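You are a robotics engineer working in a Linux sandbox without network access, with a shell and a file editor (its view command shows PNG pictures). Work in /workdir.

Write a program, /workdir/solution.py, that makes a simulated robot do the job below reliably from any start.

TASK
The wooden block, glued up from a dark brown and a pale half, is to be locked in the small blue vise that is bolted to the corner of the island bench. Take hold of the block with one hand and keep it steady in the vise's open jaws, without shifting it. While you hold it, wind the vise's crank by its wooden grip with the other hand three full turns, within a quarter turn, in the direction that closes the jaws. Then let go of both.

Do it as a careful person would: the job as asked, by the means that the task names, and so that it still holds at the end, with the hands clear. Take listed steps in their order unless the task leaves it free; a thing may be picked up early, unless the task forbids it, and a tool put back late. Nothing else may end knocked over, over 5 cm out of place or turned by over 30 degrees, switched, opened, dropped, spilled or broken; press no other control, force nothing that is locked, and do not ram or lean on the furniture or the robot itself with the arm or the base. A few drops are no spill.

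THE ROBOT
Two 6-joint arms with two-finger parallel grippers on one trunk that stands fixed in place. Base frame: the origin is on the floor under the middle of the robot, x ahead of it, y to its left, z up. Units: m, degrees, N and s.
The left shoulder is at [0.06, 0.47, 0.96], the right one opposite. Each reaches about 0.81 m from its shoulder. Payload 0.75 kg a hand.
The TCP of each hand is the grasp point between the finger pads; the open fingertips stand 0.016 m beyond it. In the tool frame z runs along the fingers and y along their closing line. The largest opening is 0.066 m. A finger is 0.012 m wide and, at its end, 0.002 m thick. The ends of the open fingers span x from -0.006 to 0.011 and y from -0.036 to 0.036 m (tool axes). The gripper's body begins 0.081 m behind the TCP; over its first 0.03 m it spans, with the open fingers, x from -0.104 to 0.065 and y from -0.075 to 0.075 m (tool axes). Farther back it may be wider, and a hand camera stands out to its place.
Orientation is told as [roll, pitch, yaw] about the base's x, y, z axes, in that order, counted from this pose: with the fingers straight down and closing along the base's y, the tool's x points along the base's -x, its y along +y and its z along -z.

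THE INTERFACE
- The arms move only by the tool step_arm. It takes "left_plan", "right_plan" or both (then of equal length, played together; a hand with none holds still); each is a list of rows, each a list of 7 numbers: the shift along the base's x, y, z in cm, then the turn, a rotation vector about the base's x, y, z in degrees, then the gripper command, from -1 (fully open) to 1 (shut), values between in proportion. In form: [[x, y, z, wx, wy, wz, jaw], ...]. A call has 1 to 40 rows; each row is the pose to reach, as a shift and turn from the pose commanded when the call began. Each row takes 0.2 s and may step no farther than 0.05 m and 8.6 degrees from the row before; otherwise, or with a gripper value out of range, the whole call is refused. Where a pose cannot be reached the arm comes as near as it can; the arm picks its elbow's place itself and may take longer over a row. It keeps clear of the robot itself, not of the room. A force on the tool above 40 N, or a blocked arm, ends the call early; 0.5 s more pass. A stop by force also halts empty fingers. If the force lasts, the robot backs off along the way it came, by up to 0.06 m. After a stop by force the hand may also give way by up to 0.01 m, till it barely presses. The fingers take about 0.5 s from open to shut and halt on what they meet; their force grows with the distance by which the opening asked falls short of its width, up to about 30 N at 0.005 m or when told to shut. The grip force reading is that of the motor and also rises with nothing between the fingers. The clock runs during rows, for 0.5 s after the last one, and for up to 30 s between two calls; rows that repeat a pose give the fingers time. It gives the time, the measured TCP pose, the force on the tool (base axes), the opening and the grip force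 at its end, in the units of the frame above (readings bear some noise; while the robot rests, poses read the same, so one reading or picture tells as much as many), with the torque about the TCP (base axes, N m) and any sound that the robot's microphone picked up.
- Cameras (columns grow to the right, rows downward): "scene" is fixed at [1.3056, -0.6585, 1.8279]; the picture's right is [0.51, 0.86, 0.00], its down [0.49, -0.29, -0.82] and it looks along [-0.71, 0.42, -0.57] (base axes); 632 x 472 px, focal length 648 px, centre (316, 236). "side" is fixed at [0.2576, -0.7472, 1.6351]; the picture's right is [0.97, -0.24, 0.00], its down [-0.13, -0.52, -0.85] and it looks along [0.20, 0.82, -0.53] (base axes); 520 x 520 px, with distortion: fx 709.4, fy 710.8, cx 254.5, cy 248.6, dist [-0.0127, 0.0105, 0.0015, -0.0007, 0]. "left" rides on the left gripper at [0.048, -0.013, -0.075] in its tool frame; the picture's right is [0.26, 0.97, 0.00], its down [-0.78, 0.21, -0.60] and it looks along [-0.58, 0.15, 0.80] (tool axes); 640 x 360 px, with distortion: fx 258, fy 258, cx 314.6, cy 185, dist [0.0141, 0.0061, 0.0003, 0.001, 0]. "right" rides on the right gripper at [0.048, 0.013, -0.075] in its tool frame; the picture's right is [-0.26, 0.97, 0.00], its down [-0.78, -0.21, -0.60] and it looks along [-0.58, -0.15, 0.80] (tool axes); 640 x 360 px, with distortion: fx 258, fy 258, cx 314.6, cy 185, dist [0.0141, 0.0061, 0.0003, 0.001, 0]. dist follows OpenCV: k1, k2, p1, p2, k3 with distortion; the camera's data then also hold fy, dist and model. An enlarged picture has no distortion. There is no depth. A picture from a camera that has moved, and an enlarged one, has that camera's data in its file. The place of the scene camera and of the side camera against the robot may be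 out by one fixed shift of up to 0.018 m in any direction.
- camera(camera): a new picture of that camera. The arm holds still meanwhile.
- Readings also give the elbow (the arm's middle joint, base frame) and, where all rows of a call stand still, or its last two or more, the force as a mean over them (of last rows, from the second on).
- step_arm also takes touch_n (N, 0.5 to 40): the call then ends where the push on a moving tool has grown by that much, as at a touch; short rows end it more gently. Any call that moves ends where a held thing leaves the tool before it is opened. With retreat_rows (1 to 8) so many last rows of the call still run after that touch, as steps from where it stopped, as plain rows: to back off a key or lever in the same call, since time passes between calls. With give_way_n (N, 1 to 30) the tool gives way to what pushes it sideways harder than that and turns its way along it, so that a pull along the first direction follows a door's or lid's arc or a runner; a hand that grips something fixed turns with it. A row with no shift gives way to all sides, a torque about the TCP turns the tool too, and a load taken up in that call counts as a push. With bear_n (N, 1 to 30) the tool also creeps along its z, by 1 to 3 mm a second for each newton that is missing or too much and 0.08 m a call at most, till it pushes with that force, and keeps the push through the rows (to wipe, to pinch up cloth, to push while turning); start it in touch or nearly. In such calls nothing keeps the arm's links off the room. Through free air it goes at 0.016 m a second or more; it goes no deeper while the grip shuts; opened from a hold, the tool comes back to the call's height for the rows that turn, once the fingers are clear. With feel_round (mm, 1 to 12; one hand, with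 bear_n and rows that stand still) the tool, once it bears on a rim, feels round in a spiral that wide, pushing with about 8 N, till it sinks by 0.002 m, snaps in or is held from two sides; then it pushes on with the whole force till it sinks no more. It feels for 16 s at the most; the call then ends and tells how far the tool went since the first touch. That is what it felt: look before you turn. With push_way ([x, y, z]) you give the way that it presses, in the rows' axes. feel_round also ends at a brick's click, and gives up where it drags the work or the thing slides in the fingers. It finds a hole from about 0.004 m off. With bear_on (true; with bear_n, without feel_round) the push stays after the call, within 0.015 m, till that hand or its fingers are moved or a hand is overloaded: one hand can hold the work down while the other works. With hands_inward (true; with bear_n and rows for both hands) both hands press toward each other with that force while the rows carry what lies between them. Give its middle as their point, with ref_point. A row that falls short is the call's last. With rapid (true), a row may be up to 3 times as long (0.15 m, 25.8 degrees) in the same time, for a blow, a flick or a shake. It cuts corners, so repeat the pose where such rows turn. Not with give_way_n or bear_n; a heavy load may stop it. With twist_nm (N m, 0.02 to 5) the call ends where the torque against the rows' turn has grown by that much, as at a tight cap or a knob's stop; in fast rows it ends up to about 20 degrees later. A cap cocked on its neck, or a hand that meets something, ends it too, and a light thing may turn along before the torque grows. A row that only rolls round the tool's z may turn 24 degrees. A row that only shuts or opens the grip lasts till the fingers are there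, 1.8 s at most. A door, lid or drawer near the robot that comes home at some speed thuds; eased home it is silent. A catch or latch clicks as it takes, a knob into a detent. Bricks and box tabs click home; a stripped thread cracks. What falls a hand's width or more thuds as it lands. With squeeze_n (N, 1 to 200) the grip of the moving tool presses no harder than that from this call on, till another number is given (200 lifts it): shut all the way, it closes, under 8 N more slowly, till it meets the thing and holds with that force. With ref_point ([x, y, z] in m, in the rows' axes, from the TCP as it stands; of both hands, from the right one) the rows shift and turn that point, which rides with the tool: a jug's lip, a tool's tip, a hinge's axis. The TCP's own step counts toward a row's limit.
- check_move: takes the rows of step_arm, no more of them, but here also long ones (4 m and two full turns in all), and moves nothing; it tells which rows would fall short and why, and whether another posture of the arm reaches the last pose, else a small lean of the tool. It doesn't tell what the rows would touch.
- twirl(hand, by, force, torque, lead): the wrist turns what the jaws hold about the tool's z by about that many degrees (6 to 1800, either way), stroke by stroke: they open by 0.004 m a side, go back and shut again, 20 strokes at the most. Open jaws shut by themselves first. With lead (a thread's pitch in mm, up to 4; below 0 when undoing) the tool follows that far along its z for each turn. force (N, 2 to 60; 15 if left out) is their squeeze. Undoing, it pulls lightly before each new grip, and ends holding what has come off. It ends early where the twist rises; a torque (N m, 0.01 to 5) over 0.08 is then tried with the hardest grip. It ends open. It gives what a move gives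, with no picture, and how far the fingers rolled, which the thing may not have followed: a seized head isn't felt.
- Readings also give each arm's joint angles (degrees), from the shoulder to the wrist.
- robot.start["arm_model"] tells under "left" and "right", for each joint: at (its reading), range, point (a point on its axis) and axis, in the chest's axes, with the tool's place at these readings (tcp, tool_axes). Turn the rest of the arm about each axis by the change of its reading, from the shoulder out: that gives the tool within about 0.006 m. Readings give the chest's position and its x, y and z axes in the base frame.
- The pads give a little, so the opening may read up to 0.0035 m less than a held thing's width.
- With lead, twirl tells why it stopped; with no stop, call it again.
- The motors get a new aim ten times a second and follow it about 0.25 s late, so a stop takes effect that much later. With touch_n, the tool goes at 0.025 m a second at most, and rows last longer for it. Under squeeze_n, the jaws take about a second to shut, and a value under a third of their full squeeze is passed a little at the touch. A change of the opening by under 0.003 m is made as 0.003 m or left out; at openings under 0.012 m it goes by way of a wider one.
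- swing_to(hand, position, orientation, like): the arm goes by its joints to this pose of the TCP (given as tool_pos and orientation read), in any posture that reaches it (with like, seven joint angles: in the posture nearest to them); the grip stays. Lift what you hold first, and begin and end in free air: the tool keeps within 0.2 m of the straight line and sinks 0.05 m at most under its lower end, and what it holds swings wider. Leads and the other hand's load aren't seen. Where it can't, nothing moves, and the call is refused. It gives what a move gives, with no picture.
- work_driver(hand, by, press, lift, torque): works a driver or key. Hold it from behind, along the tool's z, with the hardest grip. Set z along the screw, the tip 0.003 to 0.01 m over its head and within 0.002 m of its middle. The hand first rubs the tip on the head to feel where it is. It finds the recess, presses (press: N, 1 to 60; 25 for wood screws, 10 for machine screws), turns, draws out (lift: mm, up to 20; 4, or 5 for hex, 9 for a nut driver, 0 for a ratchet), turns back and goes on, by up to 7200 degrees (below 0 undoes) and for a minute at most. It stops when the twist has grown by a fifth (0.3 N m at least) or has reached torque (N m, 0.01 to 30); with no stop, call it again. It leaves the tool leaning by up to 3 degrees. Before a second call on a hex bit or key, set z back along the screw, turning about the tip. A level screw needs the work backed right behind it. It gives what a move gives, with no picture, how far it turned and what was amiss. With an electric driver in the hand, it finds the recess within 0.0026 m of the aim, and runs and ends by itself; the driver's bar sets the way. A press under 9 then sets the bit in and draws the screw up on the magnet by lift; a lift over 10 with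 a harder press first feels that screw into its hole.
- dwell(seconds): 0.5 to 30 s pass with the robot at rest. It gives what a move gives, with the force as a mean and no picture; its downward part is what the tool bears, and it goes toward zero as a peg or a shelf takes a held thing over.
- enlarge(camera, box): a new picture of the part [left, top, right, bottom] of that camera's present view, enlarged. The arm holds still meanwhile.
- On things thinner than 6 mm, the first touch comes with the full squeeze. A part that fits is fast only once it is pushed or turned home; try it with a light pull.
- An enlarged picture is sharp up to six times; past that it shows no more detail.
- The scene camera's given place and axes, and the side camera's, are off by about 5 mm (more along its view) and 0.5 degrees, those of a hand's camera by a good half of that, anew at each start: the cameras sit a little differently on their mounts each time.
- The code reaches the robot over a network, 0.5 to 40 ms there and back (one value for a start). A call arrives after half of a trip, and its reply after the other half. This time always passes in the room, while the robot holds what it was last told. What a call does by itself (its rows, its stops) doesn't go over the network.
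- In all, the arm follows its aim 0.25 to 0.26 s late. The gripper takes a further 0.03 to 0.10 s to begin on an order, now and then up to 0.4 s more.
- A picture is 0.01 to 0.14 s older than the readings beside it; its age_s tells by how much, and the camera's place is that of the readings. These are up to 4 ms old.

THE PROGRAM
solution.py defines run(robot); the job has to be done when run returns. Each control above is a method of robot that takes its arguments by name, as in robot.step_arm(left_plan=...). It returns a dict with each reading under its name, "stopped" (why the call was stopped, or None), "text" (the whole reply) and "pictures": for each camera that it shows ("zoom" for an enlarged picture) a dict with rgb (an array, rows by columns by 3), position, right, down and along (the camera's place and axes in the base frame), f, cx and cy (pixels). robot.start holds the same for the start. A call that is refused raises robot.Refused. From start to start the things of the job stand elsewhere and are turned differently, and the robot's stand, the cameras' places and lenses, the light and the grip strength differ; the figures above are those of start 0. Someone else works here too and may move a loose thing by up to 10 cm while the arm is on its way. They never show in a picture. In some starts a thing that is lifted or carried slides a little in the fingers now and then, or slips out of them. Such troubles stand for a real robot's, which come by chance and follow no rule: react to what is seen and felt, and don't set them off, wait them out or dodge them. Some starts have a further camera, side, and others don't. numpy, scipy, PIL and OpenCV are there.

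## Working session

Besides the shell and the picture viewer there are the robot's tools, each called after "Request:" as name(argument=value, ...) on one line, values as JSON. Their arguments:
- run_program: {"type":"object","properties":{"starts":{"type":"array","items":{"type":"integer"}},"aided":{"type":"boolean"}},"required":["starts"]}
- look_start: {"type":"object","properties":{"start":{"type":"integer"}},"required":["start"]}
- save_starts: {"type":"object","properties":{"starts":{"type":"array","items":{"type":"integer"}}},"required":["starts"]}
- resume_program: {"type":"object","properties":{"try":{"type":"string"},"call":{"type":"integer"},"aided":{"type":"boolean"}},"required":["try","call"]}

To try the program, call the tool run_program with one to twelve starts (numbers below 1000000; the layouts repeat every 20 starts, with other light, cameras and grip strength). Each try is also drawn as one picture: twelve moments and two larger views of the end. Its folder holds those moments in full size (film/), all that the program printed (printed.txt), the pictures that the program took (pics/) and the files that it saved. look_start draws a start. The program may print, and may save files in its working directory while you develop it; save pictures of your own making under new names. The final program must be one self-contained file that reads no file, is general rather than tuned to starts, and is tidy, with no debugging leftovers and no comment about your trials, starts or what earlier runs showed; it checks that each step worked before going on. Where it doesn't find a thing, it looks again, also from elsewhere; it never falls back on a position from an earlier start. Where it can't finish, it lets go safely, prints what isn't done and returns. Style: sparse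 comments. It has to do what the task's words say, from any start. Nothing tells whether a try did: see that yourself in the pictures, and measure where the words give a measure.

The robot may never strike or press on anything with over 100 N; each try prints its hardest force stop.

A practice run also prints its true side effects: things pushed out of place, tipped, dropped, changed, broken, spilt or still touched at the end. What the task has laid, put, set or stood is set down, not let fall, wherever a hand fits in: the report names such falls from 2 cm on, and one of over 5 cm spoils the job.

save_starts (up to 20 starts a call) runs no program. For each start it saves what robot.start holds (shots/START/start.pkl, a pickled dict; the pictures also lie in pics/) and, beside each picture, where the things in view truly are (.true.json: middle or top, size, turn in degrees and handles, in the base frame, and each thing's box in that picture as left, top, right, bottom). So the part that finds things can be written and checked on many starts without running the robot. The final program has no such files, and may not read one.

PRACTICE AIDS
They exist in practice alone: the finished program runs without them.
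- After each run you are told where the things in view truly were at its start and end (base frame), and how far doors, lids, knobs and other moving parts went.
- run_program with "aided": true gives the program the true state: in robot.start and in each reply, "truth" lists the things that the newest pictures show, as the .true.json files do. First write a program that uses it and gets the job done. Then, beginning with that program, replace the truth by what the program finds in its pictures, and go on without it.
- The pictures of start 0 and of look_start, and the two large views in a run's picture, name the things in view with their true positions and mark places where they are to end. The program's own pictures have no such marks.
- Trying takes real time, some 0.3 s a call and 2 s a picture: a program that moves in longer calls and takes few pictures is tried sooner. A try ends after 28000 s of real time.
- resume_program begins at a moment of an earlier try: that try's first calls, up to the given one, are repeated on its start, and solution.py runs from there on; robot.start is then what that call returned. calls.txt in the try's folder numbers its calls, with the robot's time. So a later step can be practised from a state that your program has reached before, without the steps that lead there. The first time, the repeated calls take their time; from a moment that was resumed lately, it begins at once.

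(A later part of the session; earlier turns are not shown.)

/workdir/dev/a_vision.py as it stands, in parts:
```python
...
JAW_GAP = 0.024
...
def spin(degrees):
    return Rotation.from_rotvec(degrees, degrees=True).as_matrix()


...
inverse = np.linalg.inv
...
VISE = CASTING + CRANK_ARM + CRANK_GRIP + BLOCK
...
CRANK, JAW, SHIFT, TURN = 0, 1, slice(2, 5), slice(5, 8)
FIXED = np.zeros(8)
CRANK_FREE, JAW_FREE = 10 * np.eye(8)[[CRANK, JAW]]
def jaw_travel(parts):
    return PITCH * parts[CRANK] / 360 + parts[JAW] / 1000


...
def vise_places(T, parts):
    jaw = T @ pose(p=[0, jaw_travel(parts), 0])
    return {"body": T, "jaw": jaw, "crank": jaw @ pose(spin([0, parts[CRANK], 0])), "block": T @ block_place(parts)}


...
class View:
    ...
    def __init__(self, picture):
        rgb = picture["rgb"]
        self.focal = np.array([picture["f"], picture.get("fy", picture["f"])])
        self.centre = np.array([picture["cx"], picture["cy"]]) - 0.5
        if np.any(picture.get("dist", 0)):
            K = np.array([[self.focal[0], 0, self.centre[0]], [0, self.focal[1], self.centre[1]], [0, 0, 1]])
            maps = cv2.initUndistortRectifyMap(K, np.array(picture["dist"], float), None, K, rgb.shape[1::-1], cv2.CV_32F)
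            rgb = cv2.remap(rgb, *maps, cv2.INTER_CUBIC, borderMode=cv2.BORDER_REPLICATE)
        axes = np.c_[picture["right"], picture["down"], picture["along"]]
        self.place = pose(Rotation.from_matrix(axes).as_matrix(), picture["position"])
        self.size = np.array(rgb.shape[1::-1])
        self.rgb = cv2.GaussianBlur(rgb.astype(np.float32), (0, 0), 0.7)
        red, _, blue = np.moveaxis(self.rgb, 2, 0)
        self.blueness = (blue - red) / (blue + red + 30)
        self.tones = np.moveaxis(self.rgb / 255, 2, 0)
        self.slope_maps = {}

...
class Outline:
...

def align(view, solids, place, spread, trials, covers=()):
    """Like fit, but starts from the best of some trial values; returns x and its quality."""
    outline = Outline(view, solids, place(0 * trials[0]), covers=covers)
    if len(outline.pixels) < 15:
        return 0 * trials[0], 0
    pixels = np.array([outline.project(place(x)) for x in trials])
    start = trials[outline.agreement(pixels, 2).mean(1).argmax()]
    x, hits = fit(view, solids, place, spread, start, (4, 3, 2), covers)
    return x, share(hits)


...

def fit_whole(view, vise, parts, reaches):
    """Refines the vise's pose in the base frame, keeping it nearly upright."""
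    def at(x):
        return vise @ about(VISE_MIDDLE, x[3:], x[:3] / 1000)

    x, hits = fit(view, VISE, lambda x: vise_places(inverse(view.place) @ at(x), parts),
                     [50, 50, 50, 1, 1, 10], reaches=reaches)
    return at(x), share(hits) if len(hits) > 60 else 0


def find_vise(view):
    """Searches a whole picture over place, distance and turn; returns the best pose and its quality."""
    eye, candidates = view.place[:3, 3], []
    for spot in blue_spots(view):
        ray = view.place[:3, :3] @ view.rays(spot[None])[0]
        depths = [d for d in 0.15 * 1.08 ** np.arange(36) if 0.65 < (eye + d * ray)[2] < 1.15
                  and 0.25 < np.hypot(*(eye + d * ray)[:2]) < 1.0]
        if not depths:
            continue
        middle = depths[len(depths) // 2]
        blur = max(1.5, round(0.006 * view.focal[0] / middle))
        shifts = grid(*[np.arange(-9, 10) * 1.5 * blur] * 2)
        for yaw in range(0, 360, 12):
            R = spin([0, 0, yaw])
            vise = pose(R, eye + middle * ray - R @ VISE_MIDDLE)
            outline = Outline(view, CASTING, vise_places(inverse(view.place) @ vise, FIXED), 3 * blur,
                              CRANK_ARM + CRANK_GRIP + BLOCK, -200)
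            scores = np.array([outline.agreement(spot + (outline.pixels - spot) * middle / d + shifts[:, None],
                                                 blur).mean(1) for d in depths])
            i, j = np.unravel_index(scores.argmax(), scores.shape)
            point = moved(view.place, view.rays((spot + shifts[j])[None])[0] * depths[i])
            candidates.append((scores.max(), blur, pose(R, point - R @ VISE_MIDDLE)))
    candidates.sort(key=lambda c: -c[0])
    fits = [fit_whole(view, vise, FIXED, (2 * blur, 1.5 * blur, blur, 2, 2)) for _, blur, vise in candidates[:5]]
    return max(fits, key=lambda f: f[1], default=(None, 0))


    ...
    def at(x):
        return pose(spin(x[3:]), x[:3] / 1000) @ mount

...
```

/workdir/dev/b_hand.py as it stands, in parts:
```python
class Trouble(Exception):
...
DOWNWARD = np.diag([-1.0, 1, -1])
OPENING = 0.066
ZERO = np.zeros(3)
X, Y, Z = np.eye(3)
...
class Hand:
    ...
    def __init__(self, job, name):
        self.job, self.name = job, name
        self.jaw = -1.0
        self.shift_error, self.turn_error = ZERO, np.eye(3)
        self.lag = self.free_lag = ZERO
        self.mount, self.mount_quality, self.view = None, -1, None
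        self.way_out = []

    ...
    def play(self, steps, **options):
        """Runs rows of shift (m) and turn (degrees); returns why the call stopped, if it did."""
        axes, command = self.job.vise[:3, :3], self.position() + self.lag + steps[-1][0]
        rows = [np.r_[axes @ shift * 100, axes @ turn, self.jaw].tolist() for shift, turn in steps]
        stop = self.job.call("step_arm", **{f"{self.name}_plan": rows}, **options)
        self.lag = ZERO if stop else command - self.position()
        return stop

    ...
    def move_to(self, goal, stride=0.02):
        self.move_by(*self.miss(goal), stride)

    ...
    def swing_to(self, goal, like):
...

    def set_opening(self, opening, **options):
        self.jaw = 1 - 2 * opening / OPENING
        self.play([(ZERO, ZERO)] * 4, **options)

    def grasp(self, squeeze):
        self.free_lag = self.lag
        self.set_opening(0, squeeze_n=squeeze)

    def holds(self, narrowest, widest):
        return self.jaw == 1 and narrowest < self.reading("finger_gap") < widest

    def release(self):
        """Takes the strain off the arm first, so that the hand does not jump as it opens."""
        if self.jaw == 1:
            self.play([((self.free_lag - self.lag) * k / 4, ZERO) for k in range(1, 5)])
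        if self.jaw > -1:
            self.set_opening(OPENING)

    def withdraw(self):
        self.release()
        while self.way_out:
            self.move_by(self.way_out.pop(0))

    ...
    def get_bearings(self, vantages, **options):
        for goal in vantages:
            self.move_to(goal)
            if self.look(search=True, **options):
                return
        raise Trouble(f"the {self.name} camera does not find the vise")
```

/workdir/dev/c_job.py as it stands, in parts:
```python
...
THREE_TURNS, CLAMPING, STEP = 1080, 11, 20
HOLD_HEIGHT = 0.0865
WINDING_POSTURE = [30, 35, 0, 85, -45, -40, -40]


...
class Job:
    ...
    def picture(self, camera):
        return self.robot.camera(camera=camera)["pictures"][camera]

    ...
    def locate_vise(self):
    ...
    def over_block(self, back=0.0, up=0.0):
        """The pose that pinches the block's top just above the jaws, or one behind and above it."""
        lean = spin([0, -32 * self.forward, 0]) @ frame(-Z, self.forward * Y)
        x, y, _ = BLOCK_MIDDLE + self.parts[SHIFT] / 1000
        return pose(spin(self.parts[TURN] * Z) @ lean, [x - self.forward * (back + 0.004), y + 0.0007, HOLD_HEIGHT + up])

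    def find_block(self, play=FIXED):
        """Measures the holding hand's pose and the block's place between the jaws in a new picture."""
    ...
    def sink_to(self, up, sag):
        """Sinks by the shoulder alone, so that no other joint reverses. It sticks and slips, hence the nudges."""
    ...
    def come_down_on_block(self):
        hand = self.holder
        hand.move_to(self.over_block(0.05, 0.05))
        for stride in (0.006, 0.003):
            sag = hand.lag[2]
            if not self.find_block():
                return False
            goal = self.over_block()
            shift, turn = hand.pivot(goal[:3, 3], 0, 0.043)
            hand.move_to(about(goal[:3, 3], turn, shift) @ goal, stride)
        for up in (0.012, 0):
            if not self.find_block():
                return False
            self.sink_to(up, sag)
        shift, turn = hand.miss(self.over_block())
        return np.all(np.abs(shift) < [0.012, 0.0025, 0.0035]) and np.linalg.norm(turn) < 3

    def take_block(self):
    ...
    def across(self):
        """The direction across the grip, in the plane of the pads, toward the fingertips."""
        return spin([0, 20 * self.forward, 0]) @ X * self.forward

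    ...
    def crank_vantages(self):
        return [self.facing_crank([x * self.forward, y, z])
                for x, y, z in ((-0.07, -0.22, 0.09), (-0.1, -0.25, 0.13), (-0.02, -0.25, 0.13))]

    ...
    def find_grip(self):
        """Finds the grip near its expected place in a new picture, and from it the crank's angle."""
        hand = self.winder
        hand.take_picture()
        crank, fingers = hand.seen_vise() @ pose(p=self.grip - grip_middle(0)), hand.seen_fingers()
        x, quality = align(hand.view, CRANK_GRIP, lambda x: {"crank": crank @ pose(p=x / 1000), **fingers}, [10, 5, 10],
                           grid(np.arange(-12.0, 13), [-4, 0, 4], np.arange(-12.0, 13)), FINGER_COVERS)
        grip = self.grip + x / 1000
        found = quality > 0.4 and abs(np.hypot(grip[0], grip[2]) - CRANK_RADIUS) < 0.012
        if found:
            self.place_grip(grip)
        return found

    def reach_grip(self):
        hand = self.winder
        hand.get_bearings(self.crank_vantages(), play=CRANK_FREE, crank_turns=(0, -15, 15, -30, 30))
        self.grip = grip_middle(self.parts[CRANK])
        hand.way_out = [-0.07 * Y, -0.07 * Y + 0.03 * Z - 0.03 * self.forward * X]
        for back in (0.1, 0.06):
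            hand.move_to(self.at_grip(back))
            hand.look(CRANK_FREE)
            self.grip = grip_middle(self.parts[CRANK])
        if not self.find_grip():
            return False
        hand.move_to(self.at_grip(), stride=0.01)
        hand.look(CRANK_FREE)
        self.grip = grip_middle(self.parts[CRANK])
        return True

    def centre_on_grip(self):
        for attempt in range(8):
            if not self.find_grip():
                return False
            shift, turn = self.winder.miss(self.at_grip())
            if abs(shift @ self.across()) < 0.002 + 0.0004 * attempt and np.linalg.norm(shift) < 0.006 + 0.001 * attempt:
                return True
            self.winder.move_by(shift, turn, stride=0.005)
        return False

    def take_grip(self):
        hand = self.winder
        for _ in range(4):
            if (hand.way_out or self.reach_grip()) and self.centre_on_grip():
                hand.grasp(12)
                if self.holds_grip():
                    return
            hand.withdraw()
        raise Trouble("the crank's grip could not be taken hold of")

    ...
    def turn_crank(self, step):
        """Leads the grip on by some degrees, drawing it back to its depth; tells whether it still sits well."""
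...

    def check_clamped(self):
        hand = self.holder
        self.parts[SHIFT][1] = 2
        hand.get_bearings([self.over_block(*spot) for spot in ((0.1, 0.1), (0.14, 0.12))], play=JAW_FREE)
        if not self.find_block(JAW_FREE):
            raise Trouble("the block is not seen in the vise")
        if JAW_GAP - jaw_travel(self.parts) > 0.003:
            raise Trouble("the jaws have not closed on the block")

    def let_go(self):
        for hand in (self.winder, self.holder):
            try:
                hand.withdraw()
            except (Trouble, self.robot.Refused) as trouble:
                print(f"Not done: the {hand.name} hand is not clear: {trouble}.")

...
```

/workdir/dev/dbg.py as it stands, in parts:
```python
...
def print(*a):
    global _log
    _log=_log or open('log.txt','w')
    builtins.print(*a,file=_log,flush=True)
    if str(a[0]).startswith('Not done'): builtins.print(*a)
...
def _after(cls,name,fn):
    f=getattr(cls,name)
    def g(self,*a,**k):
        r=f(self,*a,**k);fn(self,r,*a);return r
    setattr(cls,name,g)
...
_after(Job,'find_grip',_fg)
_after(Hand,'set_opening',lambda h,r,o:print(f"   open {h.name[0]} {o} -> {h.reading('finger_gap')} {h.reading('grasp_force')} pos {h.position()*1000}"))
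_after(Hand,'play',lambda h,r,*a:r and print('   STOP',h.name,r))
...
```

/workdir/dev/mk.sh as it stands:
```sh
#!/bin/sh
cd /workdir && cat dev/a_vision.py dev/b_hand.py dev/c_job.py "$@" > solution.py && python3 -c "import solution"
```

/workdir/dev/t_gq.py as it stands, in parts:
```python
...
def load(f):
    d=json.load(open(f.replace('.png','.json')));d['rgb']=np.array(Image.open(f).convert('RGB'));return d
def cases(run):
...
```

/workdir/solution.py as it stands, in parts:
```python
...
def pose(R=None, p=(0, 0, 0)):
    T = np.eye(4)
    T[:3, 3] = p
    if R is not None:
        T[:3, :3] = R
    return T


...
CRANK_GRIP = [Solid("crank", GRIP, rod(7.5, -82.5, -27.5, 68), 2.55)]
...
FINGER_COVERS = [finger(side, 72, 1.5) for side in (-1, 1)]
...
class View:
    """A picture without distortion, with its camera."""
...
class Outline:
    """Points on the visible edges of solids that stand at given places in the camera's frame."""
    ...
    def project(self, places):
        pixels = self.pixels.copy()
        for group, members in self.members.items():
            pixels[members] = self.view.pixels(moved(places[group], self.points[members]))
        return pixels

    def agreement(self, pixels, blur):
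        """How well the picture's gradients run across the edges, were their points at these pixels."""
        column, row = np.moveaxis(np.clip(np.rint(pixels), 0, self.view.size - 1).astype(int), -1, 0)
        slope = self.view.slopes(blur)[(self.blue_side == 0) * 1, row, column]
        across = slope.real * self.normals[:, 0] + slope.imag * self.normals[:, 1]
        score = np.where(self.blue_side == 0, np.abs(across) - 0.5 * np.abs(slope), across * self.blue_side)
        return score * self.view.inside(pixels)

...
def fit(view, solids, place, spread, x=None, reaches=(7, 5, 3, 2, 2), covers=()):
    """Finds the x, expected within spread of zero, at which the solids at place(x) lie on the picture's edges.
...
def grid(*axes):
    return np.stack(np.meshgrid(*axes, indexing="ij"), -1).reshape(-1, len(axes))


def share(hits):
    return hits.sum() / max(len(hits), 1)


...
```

View /workdir/dev/m0.png

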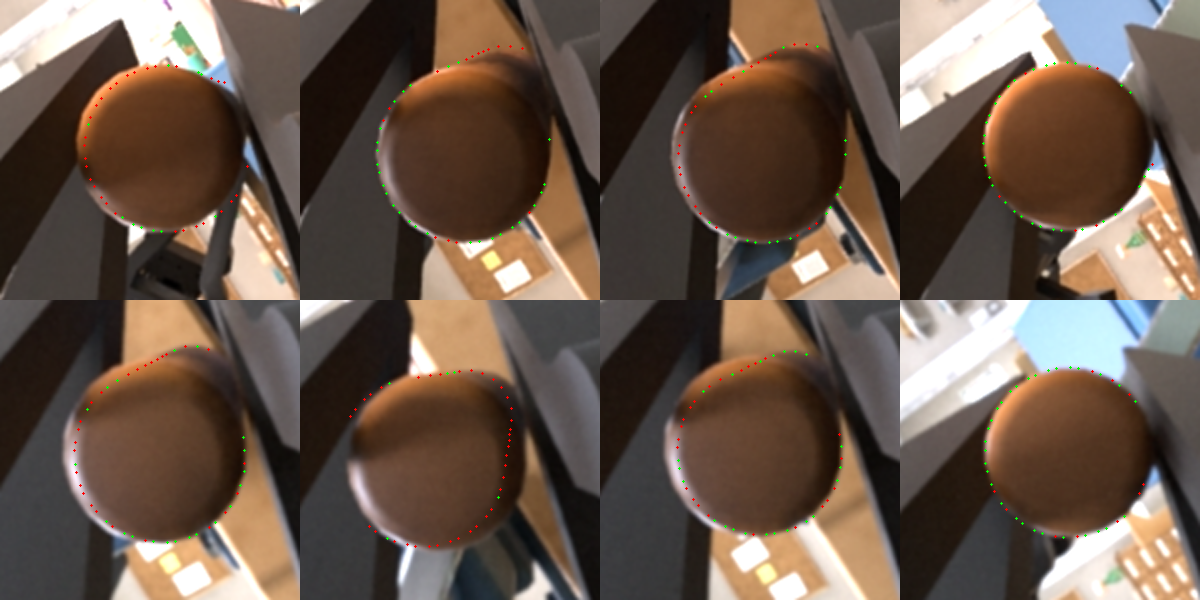

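```bash
cd /workdir && cat > dev/t_gq2.py <<'E'
from t_gq import *
import solution
rng=np.random.default_rng(0)
def half(p):
    p=dict(p);p['rgb']=cv2.resize(p['rgb'],None,fx=.5,fy=.5,interpolation=cv2.INTER_AREA)
    for k in('f','fy','cx','cy'):p[k]=p[k]/2
    return p
def variant(view,crank,fingers,reaches,spacing):
    place=lambda x:{"crank":crank@pose(p=x/1000),**fingers}
    trials=grid(np.arange(-12.,13),[-4,0,4],np.arange(-12.,13))
    o=Outline(view,CRANK_GRIP,place(0*trials[0]),covers=FINGER_COVERS)
    if len(o.pixels)<10: return np.zeros(3),0,0
    px=np.array([o.project(place(x)) for x in trials]);sc=o.agreement(px,2).mean(1)
    x,h=fit(view,CRANK_GRIP,place,[10,5,10],trials[sc.argmax()],reaches,FINGER_COVERS)
    o=Outline(view,CRANK_GRIP,place(x),covers=FINGER_COVERS)
    return x,share(h),o.agreement(o.pixels,2).mean() if len(o.pixels) else 0
res={}
for run in('016_start5','017_start7','017_start2','016_start17'):
    for f,q0,crank,fingers in list(cases(run))[::2]:
        p=load(f);d=np.array([rng.uniform(-5,5),0,rng.uniform(-5,5)])
        for nm,view,re_ in(('full',View(p),(4,3,2)),('full6',View(p),(7,5,4,3)),('half',View(half(p)),(4,3,2))):
            x,q,a=variant(view,crank@pose(p=d/1000),fingers,re_,4)
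            xf,qf,af=variant(view,crank@pose(p=[.033,0,-.012]),fingers,re_,4)
            res.setdefault(nm,[]).append([*(x+d),q,a,qf,af])
np.set_printoptions(precision=2,suppress=True,linewidth=150)
for nm,r in res.items():
    r=np.array(r);print(nm,len(r),'err sd',r[:,:3].std(0),'max',np.abs(r[:,:3]).max(0))
    for k,n in((3,'q'),(4,'agree'),(5,'q false'),(6,'agree false')): print('   ',n,np.percentile(r[:,k],[0,2,10,50,90,98,100]))
E
cd dev && time python3 t_gq2.py
```

```text
full 137 err sd [0.68 0.75 1.66] max [ 5.54  4.45 15.91]
    q [0.28 0.43 0.54 0.71 0.83 0.87 0.91]
    agree [0.17 0.24 0.25 0.29 0.32 0.34 0.35]
    q false [0.1  0.11 0.17 0.27 0.37 0.42 0.52]
    agree false [0.04 0.07 0.11 0.14 0.18 0.2  0.2 ]
full6 137 err sd [0.64 0.56 1.65] max [ 5.56  4.46 15.96]
    q [0.55 0.59 0.65 0.77 0.87 0.91 0.93]
    agree [0.17 0.23 0.25 0.29 0.32 0.33 0.35]
    q false [0.11 0.14 0.18 0.29 0.39 0.42 0.52]
    agree false [0.05 0.06 0.1  0.15 0.18 0.2  0.21]
half 137 err sd [2.09 0.34 1.76] max [17.25  1.29 16.  ]
    q [0.22 0.34 0.64 0.79 0.91 0.93 0.96]
    agree [0.13 0.16 0.21 0.25 0.3  0.32 0.34]
    q false [0.07 0.1  0.17 0.34 0.47 0.53 0.54]
    agree false [0.03 0.07 0.11 0.15 0.19 0.21 0.21]
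real	0m58.402s
user	0m58.510s
sys	0m0.701s
```

```bash
cd /workdir/dev && cat > t_gq3.py <<'E'
from t_gq import *
rng=np.random.default_rng(1)
def variant(view,crank,fingers,reaches):
    place=lambda x:{"crank":crank@pose(p=x/1000),**fingers}
    trials=grid(np.arange(-12.,13),[-4,0,4],np.arange(-12.,13))
    o=Outline(view,CRANK_GRIP,place(0*trials[0]),covers=FINGER_COVERS)
    px=np.array([o.project(place(x)) for x in trials]);sc=o.agreement(px,2).mean(1)
    x,h=fit(view,CRANK_GRIP,place,[10,5,10],trials[sc.argmax()],reaches,FINGER_COVERS)
    return x,share(h),len(h)
Q=[]
for run in('016_start5','017_start7','017_start2','016_start17','017_start6','015_start0'):
    for f,q0,crank,fingers in cases(run):
        p=load(f);d=np.array([rng.uniform(-7,7),0,rng.uniform(-7,7)])
        x,q,n=variant(View(p),crank@pose(p=d/1000),fingers,(7,5,4,3));Q.append(q)
        if np.abs(x+d).max()>2.5 or q<.55: print(f[-30:],q0,round(q,2),(x+d).round(1),n)
print(len(Q),np.percentile(Q,[0,1,5,50]))
E
python3 t_gq3.py
```

```text
/016_start5/pics/167_right.png 0.52 0.74 [ 1.5 -3.4 -0.4] 42
/016_start5/pics/169_right.png 0.56 0.84 [ 1.7 -4.3 -0.5] 44
/016_start5/pics/172_right.png 0.59 0.77 [ 1.6 -4.5 -0.5] 43
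/016_start5/pics/199_right.png 0.82 0.35 [  9.4  -0.7 -10.1] 48
/016_start5/pics/201_right.png 0.71 0.82 [2.6 0.  7.4] 56
/016_start5/pics/203_right.png 0.75 0.69 [1.4 0.1 3.8] 51
/016_start5/pics/225_right.png 0.66 0.7 [-2.4 -0.3 -6.4] 50
/017_start7/pics/094_right.png 0.46 0.55 [ 0.3 -1.3  0.3] 42
/017_start7/pics/098_right.png 0.5 0.41 [0.2 0.4 0.5] 44
016_start17/pics/032_right.png 0.74 0.74 [1.2 0.2 3.2] 50
016_start17/pics/034_right.png 0.67 0.67 [ 1.3 -0.1  3.2] 48
016_start17/pics/036_right.png 0.65 0.69 [ 1.2 -0.1  3.3] 48
016_start17/pics/113_right.png 0.67 0.73 [1.7 0.1 4.8] 55
016_start17/pics/116_right.png 0.71 0.66 [2.3 0.  6.3] 56
/015_start0/pics/146_right.png 0.73 0.83 [ 3.4 -0.5  9.6] 59
/015_start0/pics/148_right.png 0.77 0.81 [ 4.9  1.2 14.5] 62
407 [0.35416667 0.56559006 0.62222222 0.78571429]
```

```bash
cd /workdir && python3 - <<'E'
p='dev/a_vision.py';s=open(p).read()
s=s.replace('def align(view, solids, place, spread, trials, covers=()):','def align(view, solids, place, spread, trials, covers=(), reaches=(4, 3, 2)):')
s=s.replace('start, (4, 3, 2), covers)','start, reaches, covers)')
s=s.replace('''            maps = cv2.initUndistortRectifyMap(K, np.array(picture["dist"], float), None, K, rgb.shape[1::-1], cv2.CV_32F)
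''','''            maps = cv2.initUndistortRectifyMap(K, np.float64(picture["dist"]), None, K, rgb.shape[1::-1], cv2.CV_32F)
''')
s=s.replace('''FIXED, CRANK''','''FIXED, CRANK''')
s=s.replace('''    x, hits = fit(view, VISE, lambda x: vise_places(inverse(view.place) @ at(x), parts),
                     [50, 50, 50, 1, 1, 10], reaches=reaches)''','''    x, hits = fit(view, VISE, lambda x: vise_places(inverse(view.place) @ at(x), FIXED),
                  [50, 50, 50, 1, 1, 10], reaches=reaches)''')
s=s.replace('def fit_whole(view, vise, parts, reaches):','def fit_whole(view, vise, reaches):').replace('fit_whole(view, vise, FIXED, (2','fit_whole(view, vise, (2')
open(p,'w').write(s)

p='dev/b_hand.py';s=open(p).read()
s=s.replace('''    def set_opening(self, opening, **options):
        self.jaw = 1 - 2 * opening / OPENING
        self.play([(ZERO, ZERO)] * 4, **options)
''','''    def set_jaw(self, jaw, **options):
        self.jaw = jaw
        self.play([(ZERO, ZERO)] * 4, **options)
''')
s=s.replace("self.set_opening(0, squeeze_n=squeeze)","self.set_jaw(SHUT, squeeze_n=squeeze)")
s=s.replace('''        if self.jaw == 1:
            self.play([((self.free_lag - self.lag) * k / 4, ZERO) for k in range(1, 5)])
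        if self.jaw > -1:
            self.set_opening(OPENING)
''','''        if self.jaw == SHUT:
            self.play([((self.free_lag - self.lag) * k / 4, ZERO) for k in range(1, 5)])
            self.set_jaw(OPEN)
''')
s=s.replace("return self.jaw == 1 and","return self.jaw == SHUT and").replace("self.jaw = -1.0","self.jaw = OPEN").replace("OPENING = 0.066\n","OPEN, SHUT = -1, 1\n")
open(p,'w').write(s)

p='dev/c_job.py';s=open(p).read()
s=s.replace('''        return pose(spin(self.parts[TURN] * Z) @ lean, [x - self.forward * (back + 0.004), y + 0.0007, HOLD_HEIGHT + up])''','''        place = [x - self.forward * (back + 0.004), y + 0.0007, HOLD_HEIGHT + up]
        return pose(spin(self.parts[TURN] * Z) @ lean, place)''')
s=s.replace('''        for up in (0.012, 0):
            if not self.find_block():
                return False
            self.sink_to(up, sag)''','''        for up in (0.012, 0):
            self.find_block()
            self.sink_to(up, sag)''')
s=s.replace('''        x, quality = align(hand.view, CRANK_GRIP, lambda x: {"crank": crank @ pose(p=x / 1000), **fingers}, [10, 5, 10],
                           grid(np.arange(-12.0, 13), [-4, 0, 4], np.arange(-12.0, 13)), FINGER_COVERS)
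''','''        trials = grid(np.arange(-12.0, 13), [-4, 0, 4], np.arange(-12.0, 13))
        x, quality = align(hand.view, CRANK_GRIP, lambda x: {"crank": crank @ pose(p=x / 1000), **fingers},
                           [10, 5, 10], trials, FINGER_COVERS, (7, 5, 4, 3))
''')
s=s.replace('''    def reach_grip(self):
        hand = self.winder
        hand.get_bearings(self.crank_vantages(), play=CRANK_FREE, crank_turns=(0, -15, 15, -30, 30))''','''    def reach_grip(self, doubt):
        """Puts the open fingers round the grip, which is sought within doubt degrees of its expected angle."""
        hand = self.winder
        hand.get_bearings(self.crank_vantages(), play=CRANK_FREE, crank_turns=range(-doubt, doubt + 1, 15))''')
s=s.replace('''        for _ in range(4):
            if (hand.way_out or self.reach_grip()) and''','''        for doubt in (30, 30, 180, 30, 180):
            if (hand.way_out or self.reach_grip(doubt)) and''')
s=s.replace('''            if abs(shift @ self.across()) < 0.002 + 0.0004 * attempt and np.linalg.norm(shift) < 0.006 + 0.001 * attempt:
''','''            leeway = 1 + 0.18 * attempt
            if abs(shift @ self.across()) < 0.002 * leeway and np.linalg.norm(shift) < 0.006 * leeway:
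''')
old=s[s.index('    def check_clamped(self'):s.index('    def let_go(self')]
s=s.replace(old,'''    def check_clamped(self):
        self.parts[SHIFT] = [self.parts[SHIFT][0], BLOCK_SLACK, 0]
        for spot in ((0.1, 0.1), (0.14, 0.12), (0.06, 0.1)):
            self.holder.move_to(self.over_block(*spot))
            if self.find_block(JAW_FREE) and JAW_GAP - jaw_travel(self.parts) < 0.003:
                return
        raise Trouble("the jaws are not seen closed on the block")

''')
s=s.replace("HOLD_HEIGHT = 0.0865\n","HOLD_HEIGHT = 0.0865\nBLOCK_SLACK = 2  # mm between the block and the fixed jaw\n")
open(p,'w').write(s)
p='dev/dbg.py';s=open(p).read()
s=s.replace("_after(Hand,'set_opening',lambda h,r,o:print(f\"   open {h.name[0]} {o} ->","_after(Hand,'set_jaw',lambda h,r,o:print(f\"   open {h.name[0]} {0 if o==1 else 0.066} ->")
open(p,'w').write(s)
E
cat > dev/e9.py <<'E'


_fv=find_vise;_n=[0]
def find_vise(view):
    r=_fv(view);_n[0]+=1
    print('find_vise',view.size,r[1],None if r[0] is None else r[0][:3,3]*1000)
    return r if view.size[1]==360 and _n[0]>5 else (None,0)
def _work(self):
    self.locate_vise()
    self.take_block()
    self.winder.swing_to(self.crank_vantages()[0], WINDING_POSTURE)
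    self.take_grip()
    while self.parts[CRANK]<120: self.turn_crank(20)
    self.winder.withdraw()
    print('forget',self.parts[CRANK]);self.parts[CRANK]=0
    self.take_grip()
    print('found',self.parts[CRANK])
    for _ in range(6): self.turn_crank(20)
    self.holder.withdraw();self.take_block()
    for _ in range(3): self.turn_crank(20)
    self.let_go()
    self.check_clamped()
Job.work=_work
E
dev/mk.sh dev/dbg.py dev/e9.py; awk 'length>120{print FILENAME": "FNR}' dev/[abc]_*[a-z].py
```

```text
(no output)
```

Request:
run_program(starts=[9], aided=true)

```text
start 9: the program ran to its end; ended at 195 s after 136 calls; force stops 0; side effects: none; picture: runs/018_start9/film.png
truly, at the start (base frame, m): glued block middle [0.54, 0.141, 0.935], turned 0.0 degrees; vise crank middle [0.54, -0.025, 0.922], turned to 0.0 degrees (shut 0.0, open 1800.0); vise jaw middle [0.54, 0.066, 0.917], slid to 0.0 (shut -0.001, open 0.041); pouring medium pump middle [0.515, 0.38, 1.025], slid to -0.0 (shut 0.0, open 0.013); pouring medium jar middle [0.5, 0.38, 0.921], turned 90.0 degrees
truly, at the end (base frame, m): glued block middle [0.54, 0.142, 0.935], turned -1.0 degrees; vise crank middle [0.513, -0.018, 0.908], turned to 303.5 degrees (shut 0.0, open 1800.0); vise jaw middle [0.54, 0.073, 0.917], slid to 0.0067 (shut -0.001, open 0.041); pouring medium pump middle [0.515, 0.38, 1.025], slid to -0.0 (shut 0.0, open 0.013); pouring medium jar middle [0.5, 0.38, 0.921], turned 90.0 degrees; badge blank middle [0.63, 0.334, 0.852], turned 89.0 degrees; badge press lever middle [0.802, 0.246, 1.143], turned to -0.0 degrees (shut 0.0, open 80.0); badge blank middle [0.71, 0.336, 0.852], turned 88.0 degrees; badge press ram middle [0.84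, 0.21, 0.946], slid to -0.0 (shut -0.001, open 0.036); badge blank middle [0.79, 0.334, 0.852], turned 88.0 degrees; badge press die tray middle [0.857, 0.21, 0.876], slid to 0.0 (shut 0.0, open 0.085)
truly, parts that move: vise crank turns from 0 (shut) to 1800 (open) degrees: 0 at the start, 0 to 304.1 on the way, 303.5 at the end; vise jaw slides from -1 (shut) to 41 (open) mm: 0 at the start, 0 to 6.8 on the way, 6.7 at the end; pouring medium pump slides from 0 (shut) to 13 (open) mm: -0 at the start, -0 to -0 on the way, -0 at the end; badge press lever turns from 0 (shut) to 80 (open) degrees: -0 at the start, -0 to -0 on the way, -0 at the end; badge press ram slides from -1 (shut) to 36 (open) mm: -0 at the start, -0 to -0 on the way, -0 at the end; badge press die tray slides from 0 (shut) to 85 (open) mm: 0 at the start, 0 to 0 on the way, 0 at the end
Not done: the jaws are not seen closed on the block. The crank has been wound 0.00 of 3 turns.
```

```bash
cd /workdir && grep -v '^      mv\|^grip.* g[12][0-9]\.' runs/018_start9/log.txt | sed -e 's/ F\[.*|/ |/' -e 's/ err.*lag[^]]*\]//' | cut -c1-120
```

```text
find_vise [632 472] 0.7217741935483871 [533.2 -11.7 876.3]
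find_vise [520 520] 0.7610619469026548 [544.4 -12.8 885.1]
find_vise [632 472] 0.7217741935483871 [533.2 -11.7 876. ]
find_vise [520 520] 0.7654867256637168 [544.4 -12.8 885.1]
find_vise [640 360] 0.5680272108843537 [546.6   1.2 903.6]
find_vise [632 472] 0.7459677419354839 [533.2 -11.7 876.2]
find_vise [520 520] 0.7477876106194691 [544.5 -13.  885.4]
find_vise [640 360] 0.6510791366906474 [547.5   1.2 905.4]
look l t24 q0.70 m0.86 pos [-121.1  145.   178.9] c0.0 j0.0  |[540, 141, 935] 0.0 0 0.0
look l t27 q0.71 m0.86 pos [-56.1 148.  146.5] c0.0 j0.0  |[540, 141, 935] 0.0 0 0.0
   block q0.77 [-0.   0.2  0.4]
look l t30 q0.66 m0.86 pos [ -8.1 143.  131.6] c0.0 j0.0  |[540, 141, 935] 0.0 0 0.0
   block q0.71 [-0.2  0.2  0.4]
look l t32 q0.69 m0.86 pos [ -6.2 144.6 128.4] c0.0 j0.0  |[540, 141, 935] 0.0 0 0.0
   block q0.75 [-0.3  0.3  0.3]
look l t35 q0.61 m0.86 pos [ -5.3 141.7 101.9] c0.0 j0.0  |[540, 141, 935] 0.0 0 0.0
   block q0.75 [-0.3  0.3  0.2]
   open l 0 -> 0.0354 14.9 pos [ -4.4 142.6  87.1]
look r t44 q0.40 m0.77 pos [ -71.3 -219.9   87.8] c0.0 j0.0  |[540, 143, 935] 0.0 0 0.0
look r t48 q0.45 m0.77 pos [-107.4 -236.7  126.8] c0.5 j0.0  |[540, 143, 935] 0.0 0 0.0
look r t53 q0.60 m0.77 pos [  -7.8 -146.6   74.3] c-0.4 j0.0  |[540, 143, 935] 0.0 0 0.0
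look r t55 q0.63 m0.77 pos [  -3.7 -114.    69.6] c-0.6 j0.0  |[540, 143, 935] 0.0 0 0.0
grip t55 q0.80 a   -0.5 r68.0 u -3.5 v-58.9 dy-0.0 |[540, 143, 935] 0.0 0 0.0 
look r t58 q0.60 m0.77 pos [ -5.  -53.5  70.4] c-0.2 j0.0  |[540, 143, 935] 0.0 0 0.0
grip t58 q0.80 a   -0.2 r68.1 u -5.3 v 1.3 dy 0.2 |[540, 143, 935] 0.0 0 0.0 
   open r 0 -> 0.0198 12.3 pos [ -4.2 -53.4  69.4]
   open r 0.066 -> 0.066 0.1 pos [ 64.1 -52.3 -43.1]
forget 123.61886277720964
look r t84 q0.46 m0.77 pos [ -62.8 -220.5   95. ] c12.1 j0.0  |[540, 142, 935] 0.0 0 125.5
look r t88 q0.50 m0.77 pos [   6.3 -157.2   75.5] c18.0 j0.0  |[541, 142, 935] 0.0 0 125.5
look r t90 q0.50 m0.77 pos [  19.4 -112.2   66.7] c18.6 j0.0  |[541, 142, 935] 0.0 0 125.5
grip t90 q0.40 a   18.6 r68.0 u -2.8 v-57.6 dy 0.0 |[541, 142, 935] 0.0 0 125.5 NOTFOUND
look r t96 q0.49 m0.77 pos [ -73.5 -220.8   91.8] c49.9 j0.0  |[541, 142, 935] 0.0 0 125.5
look r t101 q0.47 m0.77 pos [  49.5 -147.3   49.4] c50.0 j0.0  |[541, 142, 935] 0.0 0 125.6
look r t103 q0.42 m0.77 pos [  58.6 -117.9   45.6] c52.3 j0.0  |[541, 142, 935] 0.0 0 125.6
grip t103 q0.29 a   52.3 r68.0 u  3.1 v-64.1 dy 0.0 |[541, 142, 935] 0.0 0 125.6 NOTFOUND
look r t110 q0.61 m0.77 pos [ -72.7 -221.3   96.8] c126.6 j0.0  |[541, 142, 935] 0.0 0 125.6
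look r t124 q0.49 m0.77 pos [  65.2 -152.   -32.3] c123.9 j0.0  |[541, 143, 935] 0.0 0 125.7
look r t126 q0.42 m0.77 pos [  68.2 -106.7  -45.4] c125.4 j0.0  |[541, 143, 935] 0.0 0 125.7
grip t126 q0.73 a  125.9 r68.2 u 14.0 v-56.1 dy 1.7 |[541, 143, 935] 0.0 0 125.7 
look r t129 q0.45 m0.77 pos [ 66.4 -49.6 -43.9] c125.8 j0.0  |[541, 143, 935] 0.0 0 125.7
grip t129 q0.74 a  125.8 r68.0 u 11.9 v 2.5 dy 0.2 |[541, 143, 935] 0.0 0 125.7 
   open r 0 -> 0.0153 11.4 pos [ 67.  -48.9 -45.1]
found 125.81239744567513
   open l 0.066 -> 0.066 0.0 pos [ -3.7 142.4  86.4]
look l t153 q0.57 m0.86 pos [-129.5  138.6  170.3] c254.1 j0.0  |[541, 142, 935] 0.0 0 258.1
look l t156 q0.56 m0.86 pos [-57.8 146.9 144.5] c254.1 j0.0  |[541, 142, 935] 0.0 0 258.4
   block q0.67 [-0.2  0.8  0.8]
look l t159 q0.61 m0.86 pos [ -6.9 145.2 131. ] c254.1 j0.0  |[541, 142, 935] 0.0 0 258.8
   block q0.47 [-0.   1.8 -0.7]
look l t161 q0.63 m0.86 pos [ -5.4 144.7 128.7] c254.1 j0.0  |[541, 142, 935] 0.0 0 259.1
   block q0.68 [ 0.3  1.8 -0. ]
look l t167 q0.65 m0.86 pos [ -3.8 143.7  97.3] c254.1 j0.0  |[541, 142, 935] 0.0 0 259.7
   block q0.61 [ 0.4  1.8 -0. ]
   open l 0 -> 0.0356 13.9 pos [ -3.7 142.6  86.7]
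   open r 0.066 -> 0.066 0.1 pos [-52.6 -47.5  27.7]
   open l 0.066 -> 0.066 0.0 pos [ -4.1 142.2  86.1]
look l t191 q0.64 m0.86 pos [-106.8  143.   184. ] c296.5 j1.0  |[540, 142, 935] -1.0 0 303.5
   block q0.69 [ 0.4  1.7 -0.3]
look l t193 q0.69 m0.86 pos [-140.7  140.9  209.8] c296.5 j0.7  |[540, 142, 935] -1.0 0 303.5
   block q0.69 [ 0.4  1.5 -0.4]
look l t195 q0.72 m0.86 pos [-70.  148.3 196. ] c296.5 j0.4  |[540, 142, 935] -1.0 0 303.5
   block q0.72 [ 0.4  1.3 -0.4]
Not done: the jaws are not seen closed on the block. The crank has been wound 0.00 of 3 turns.
```

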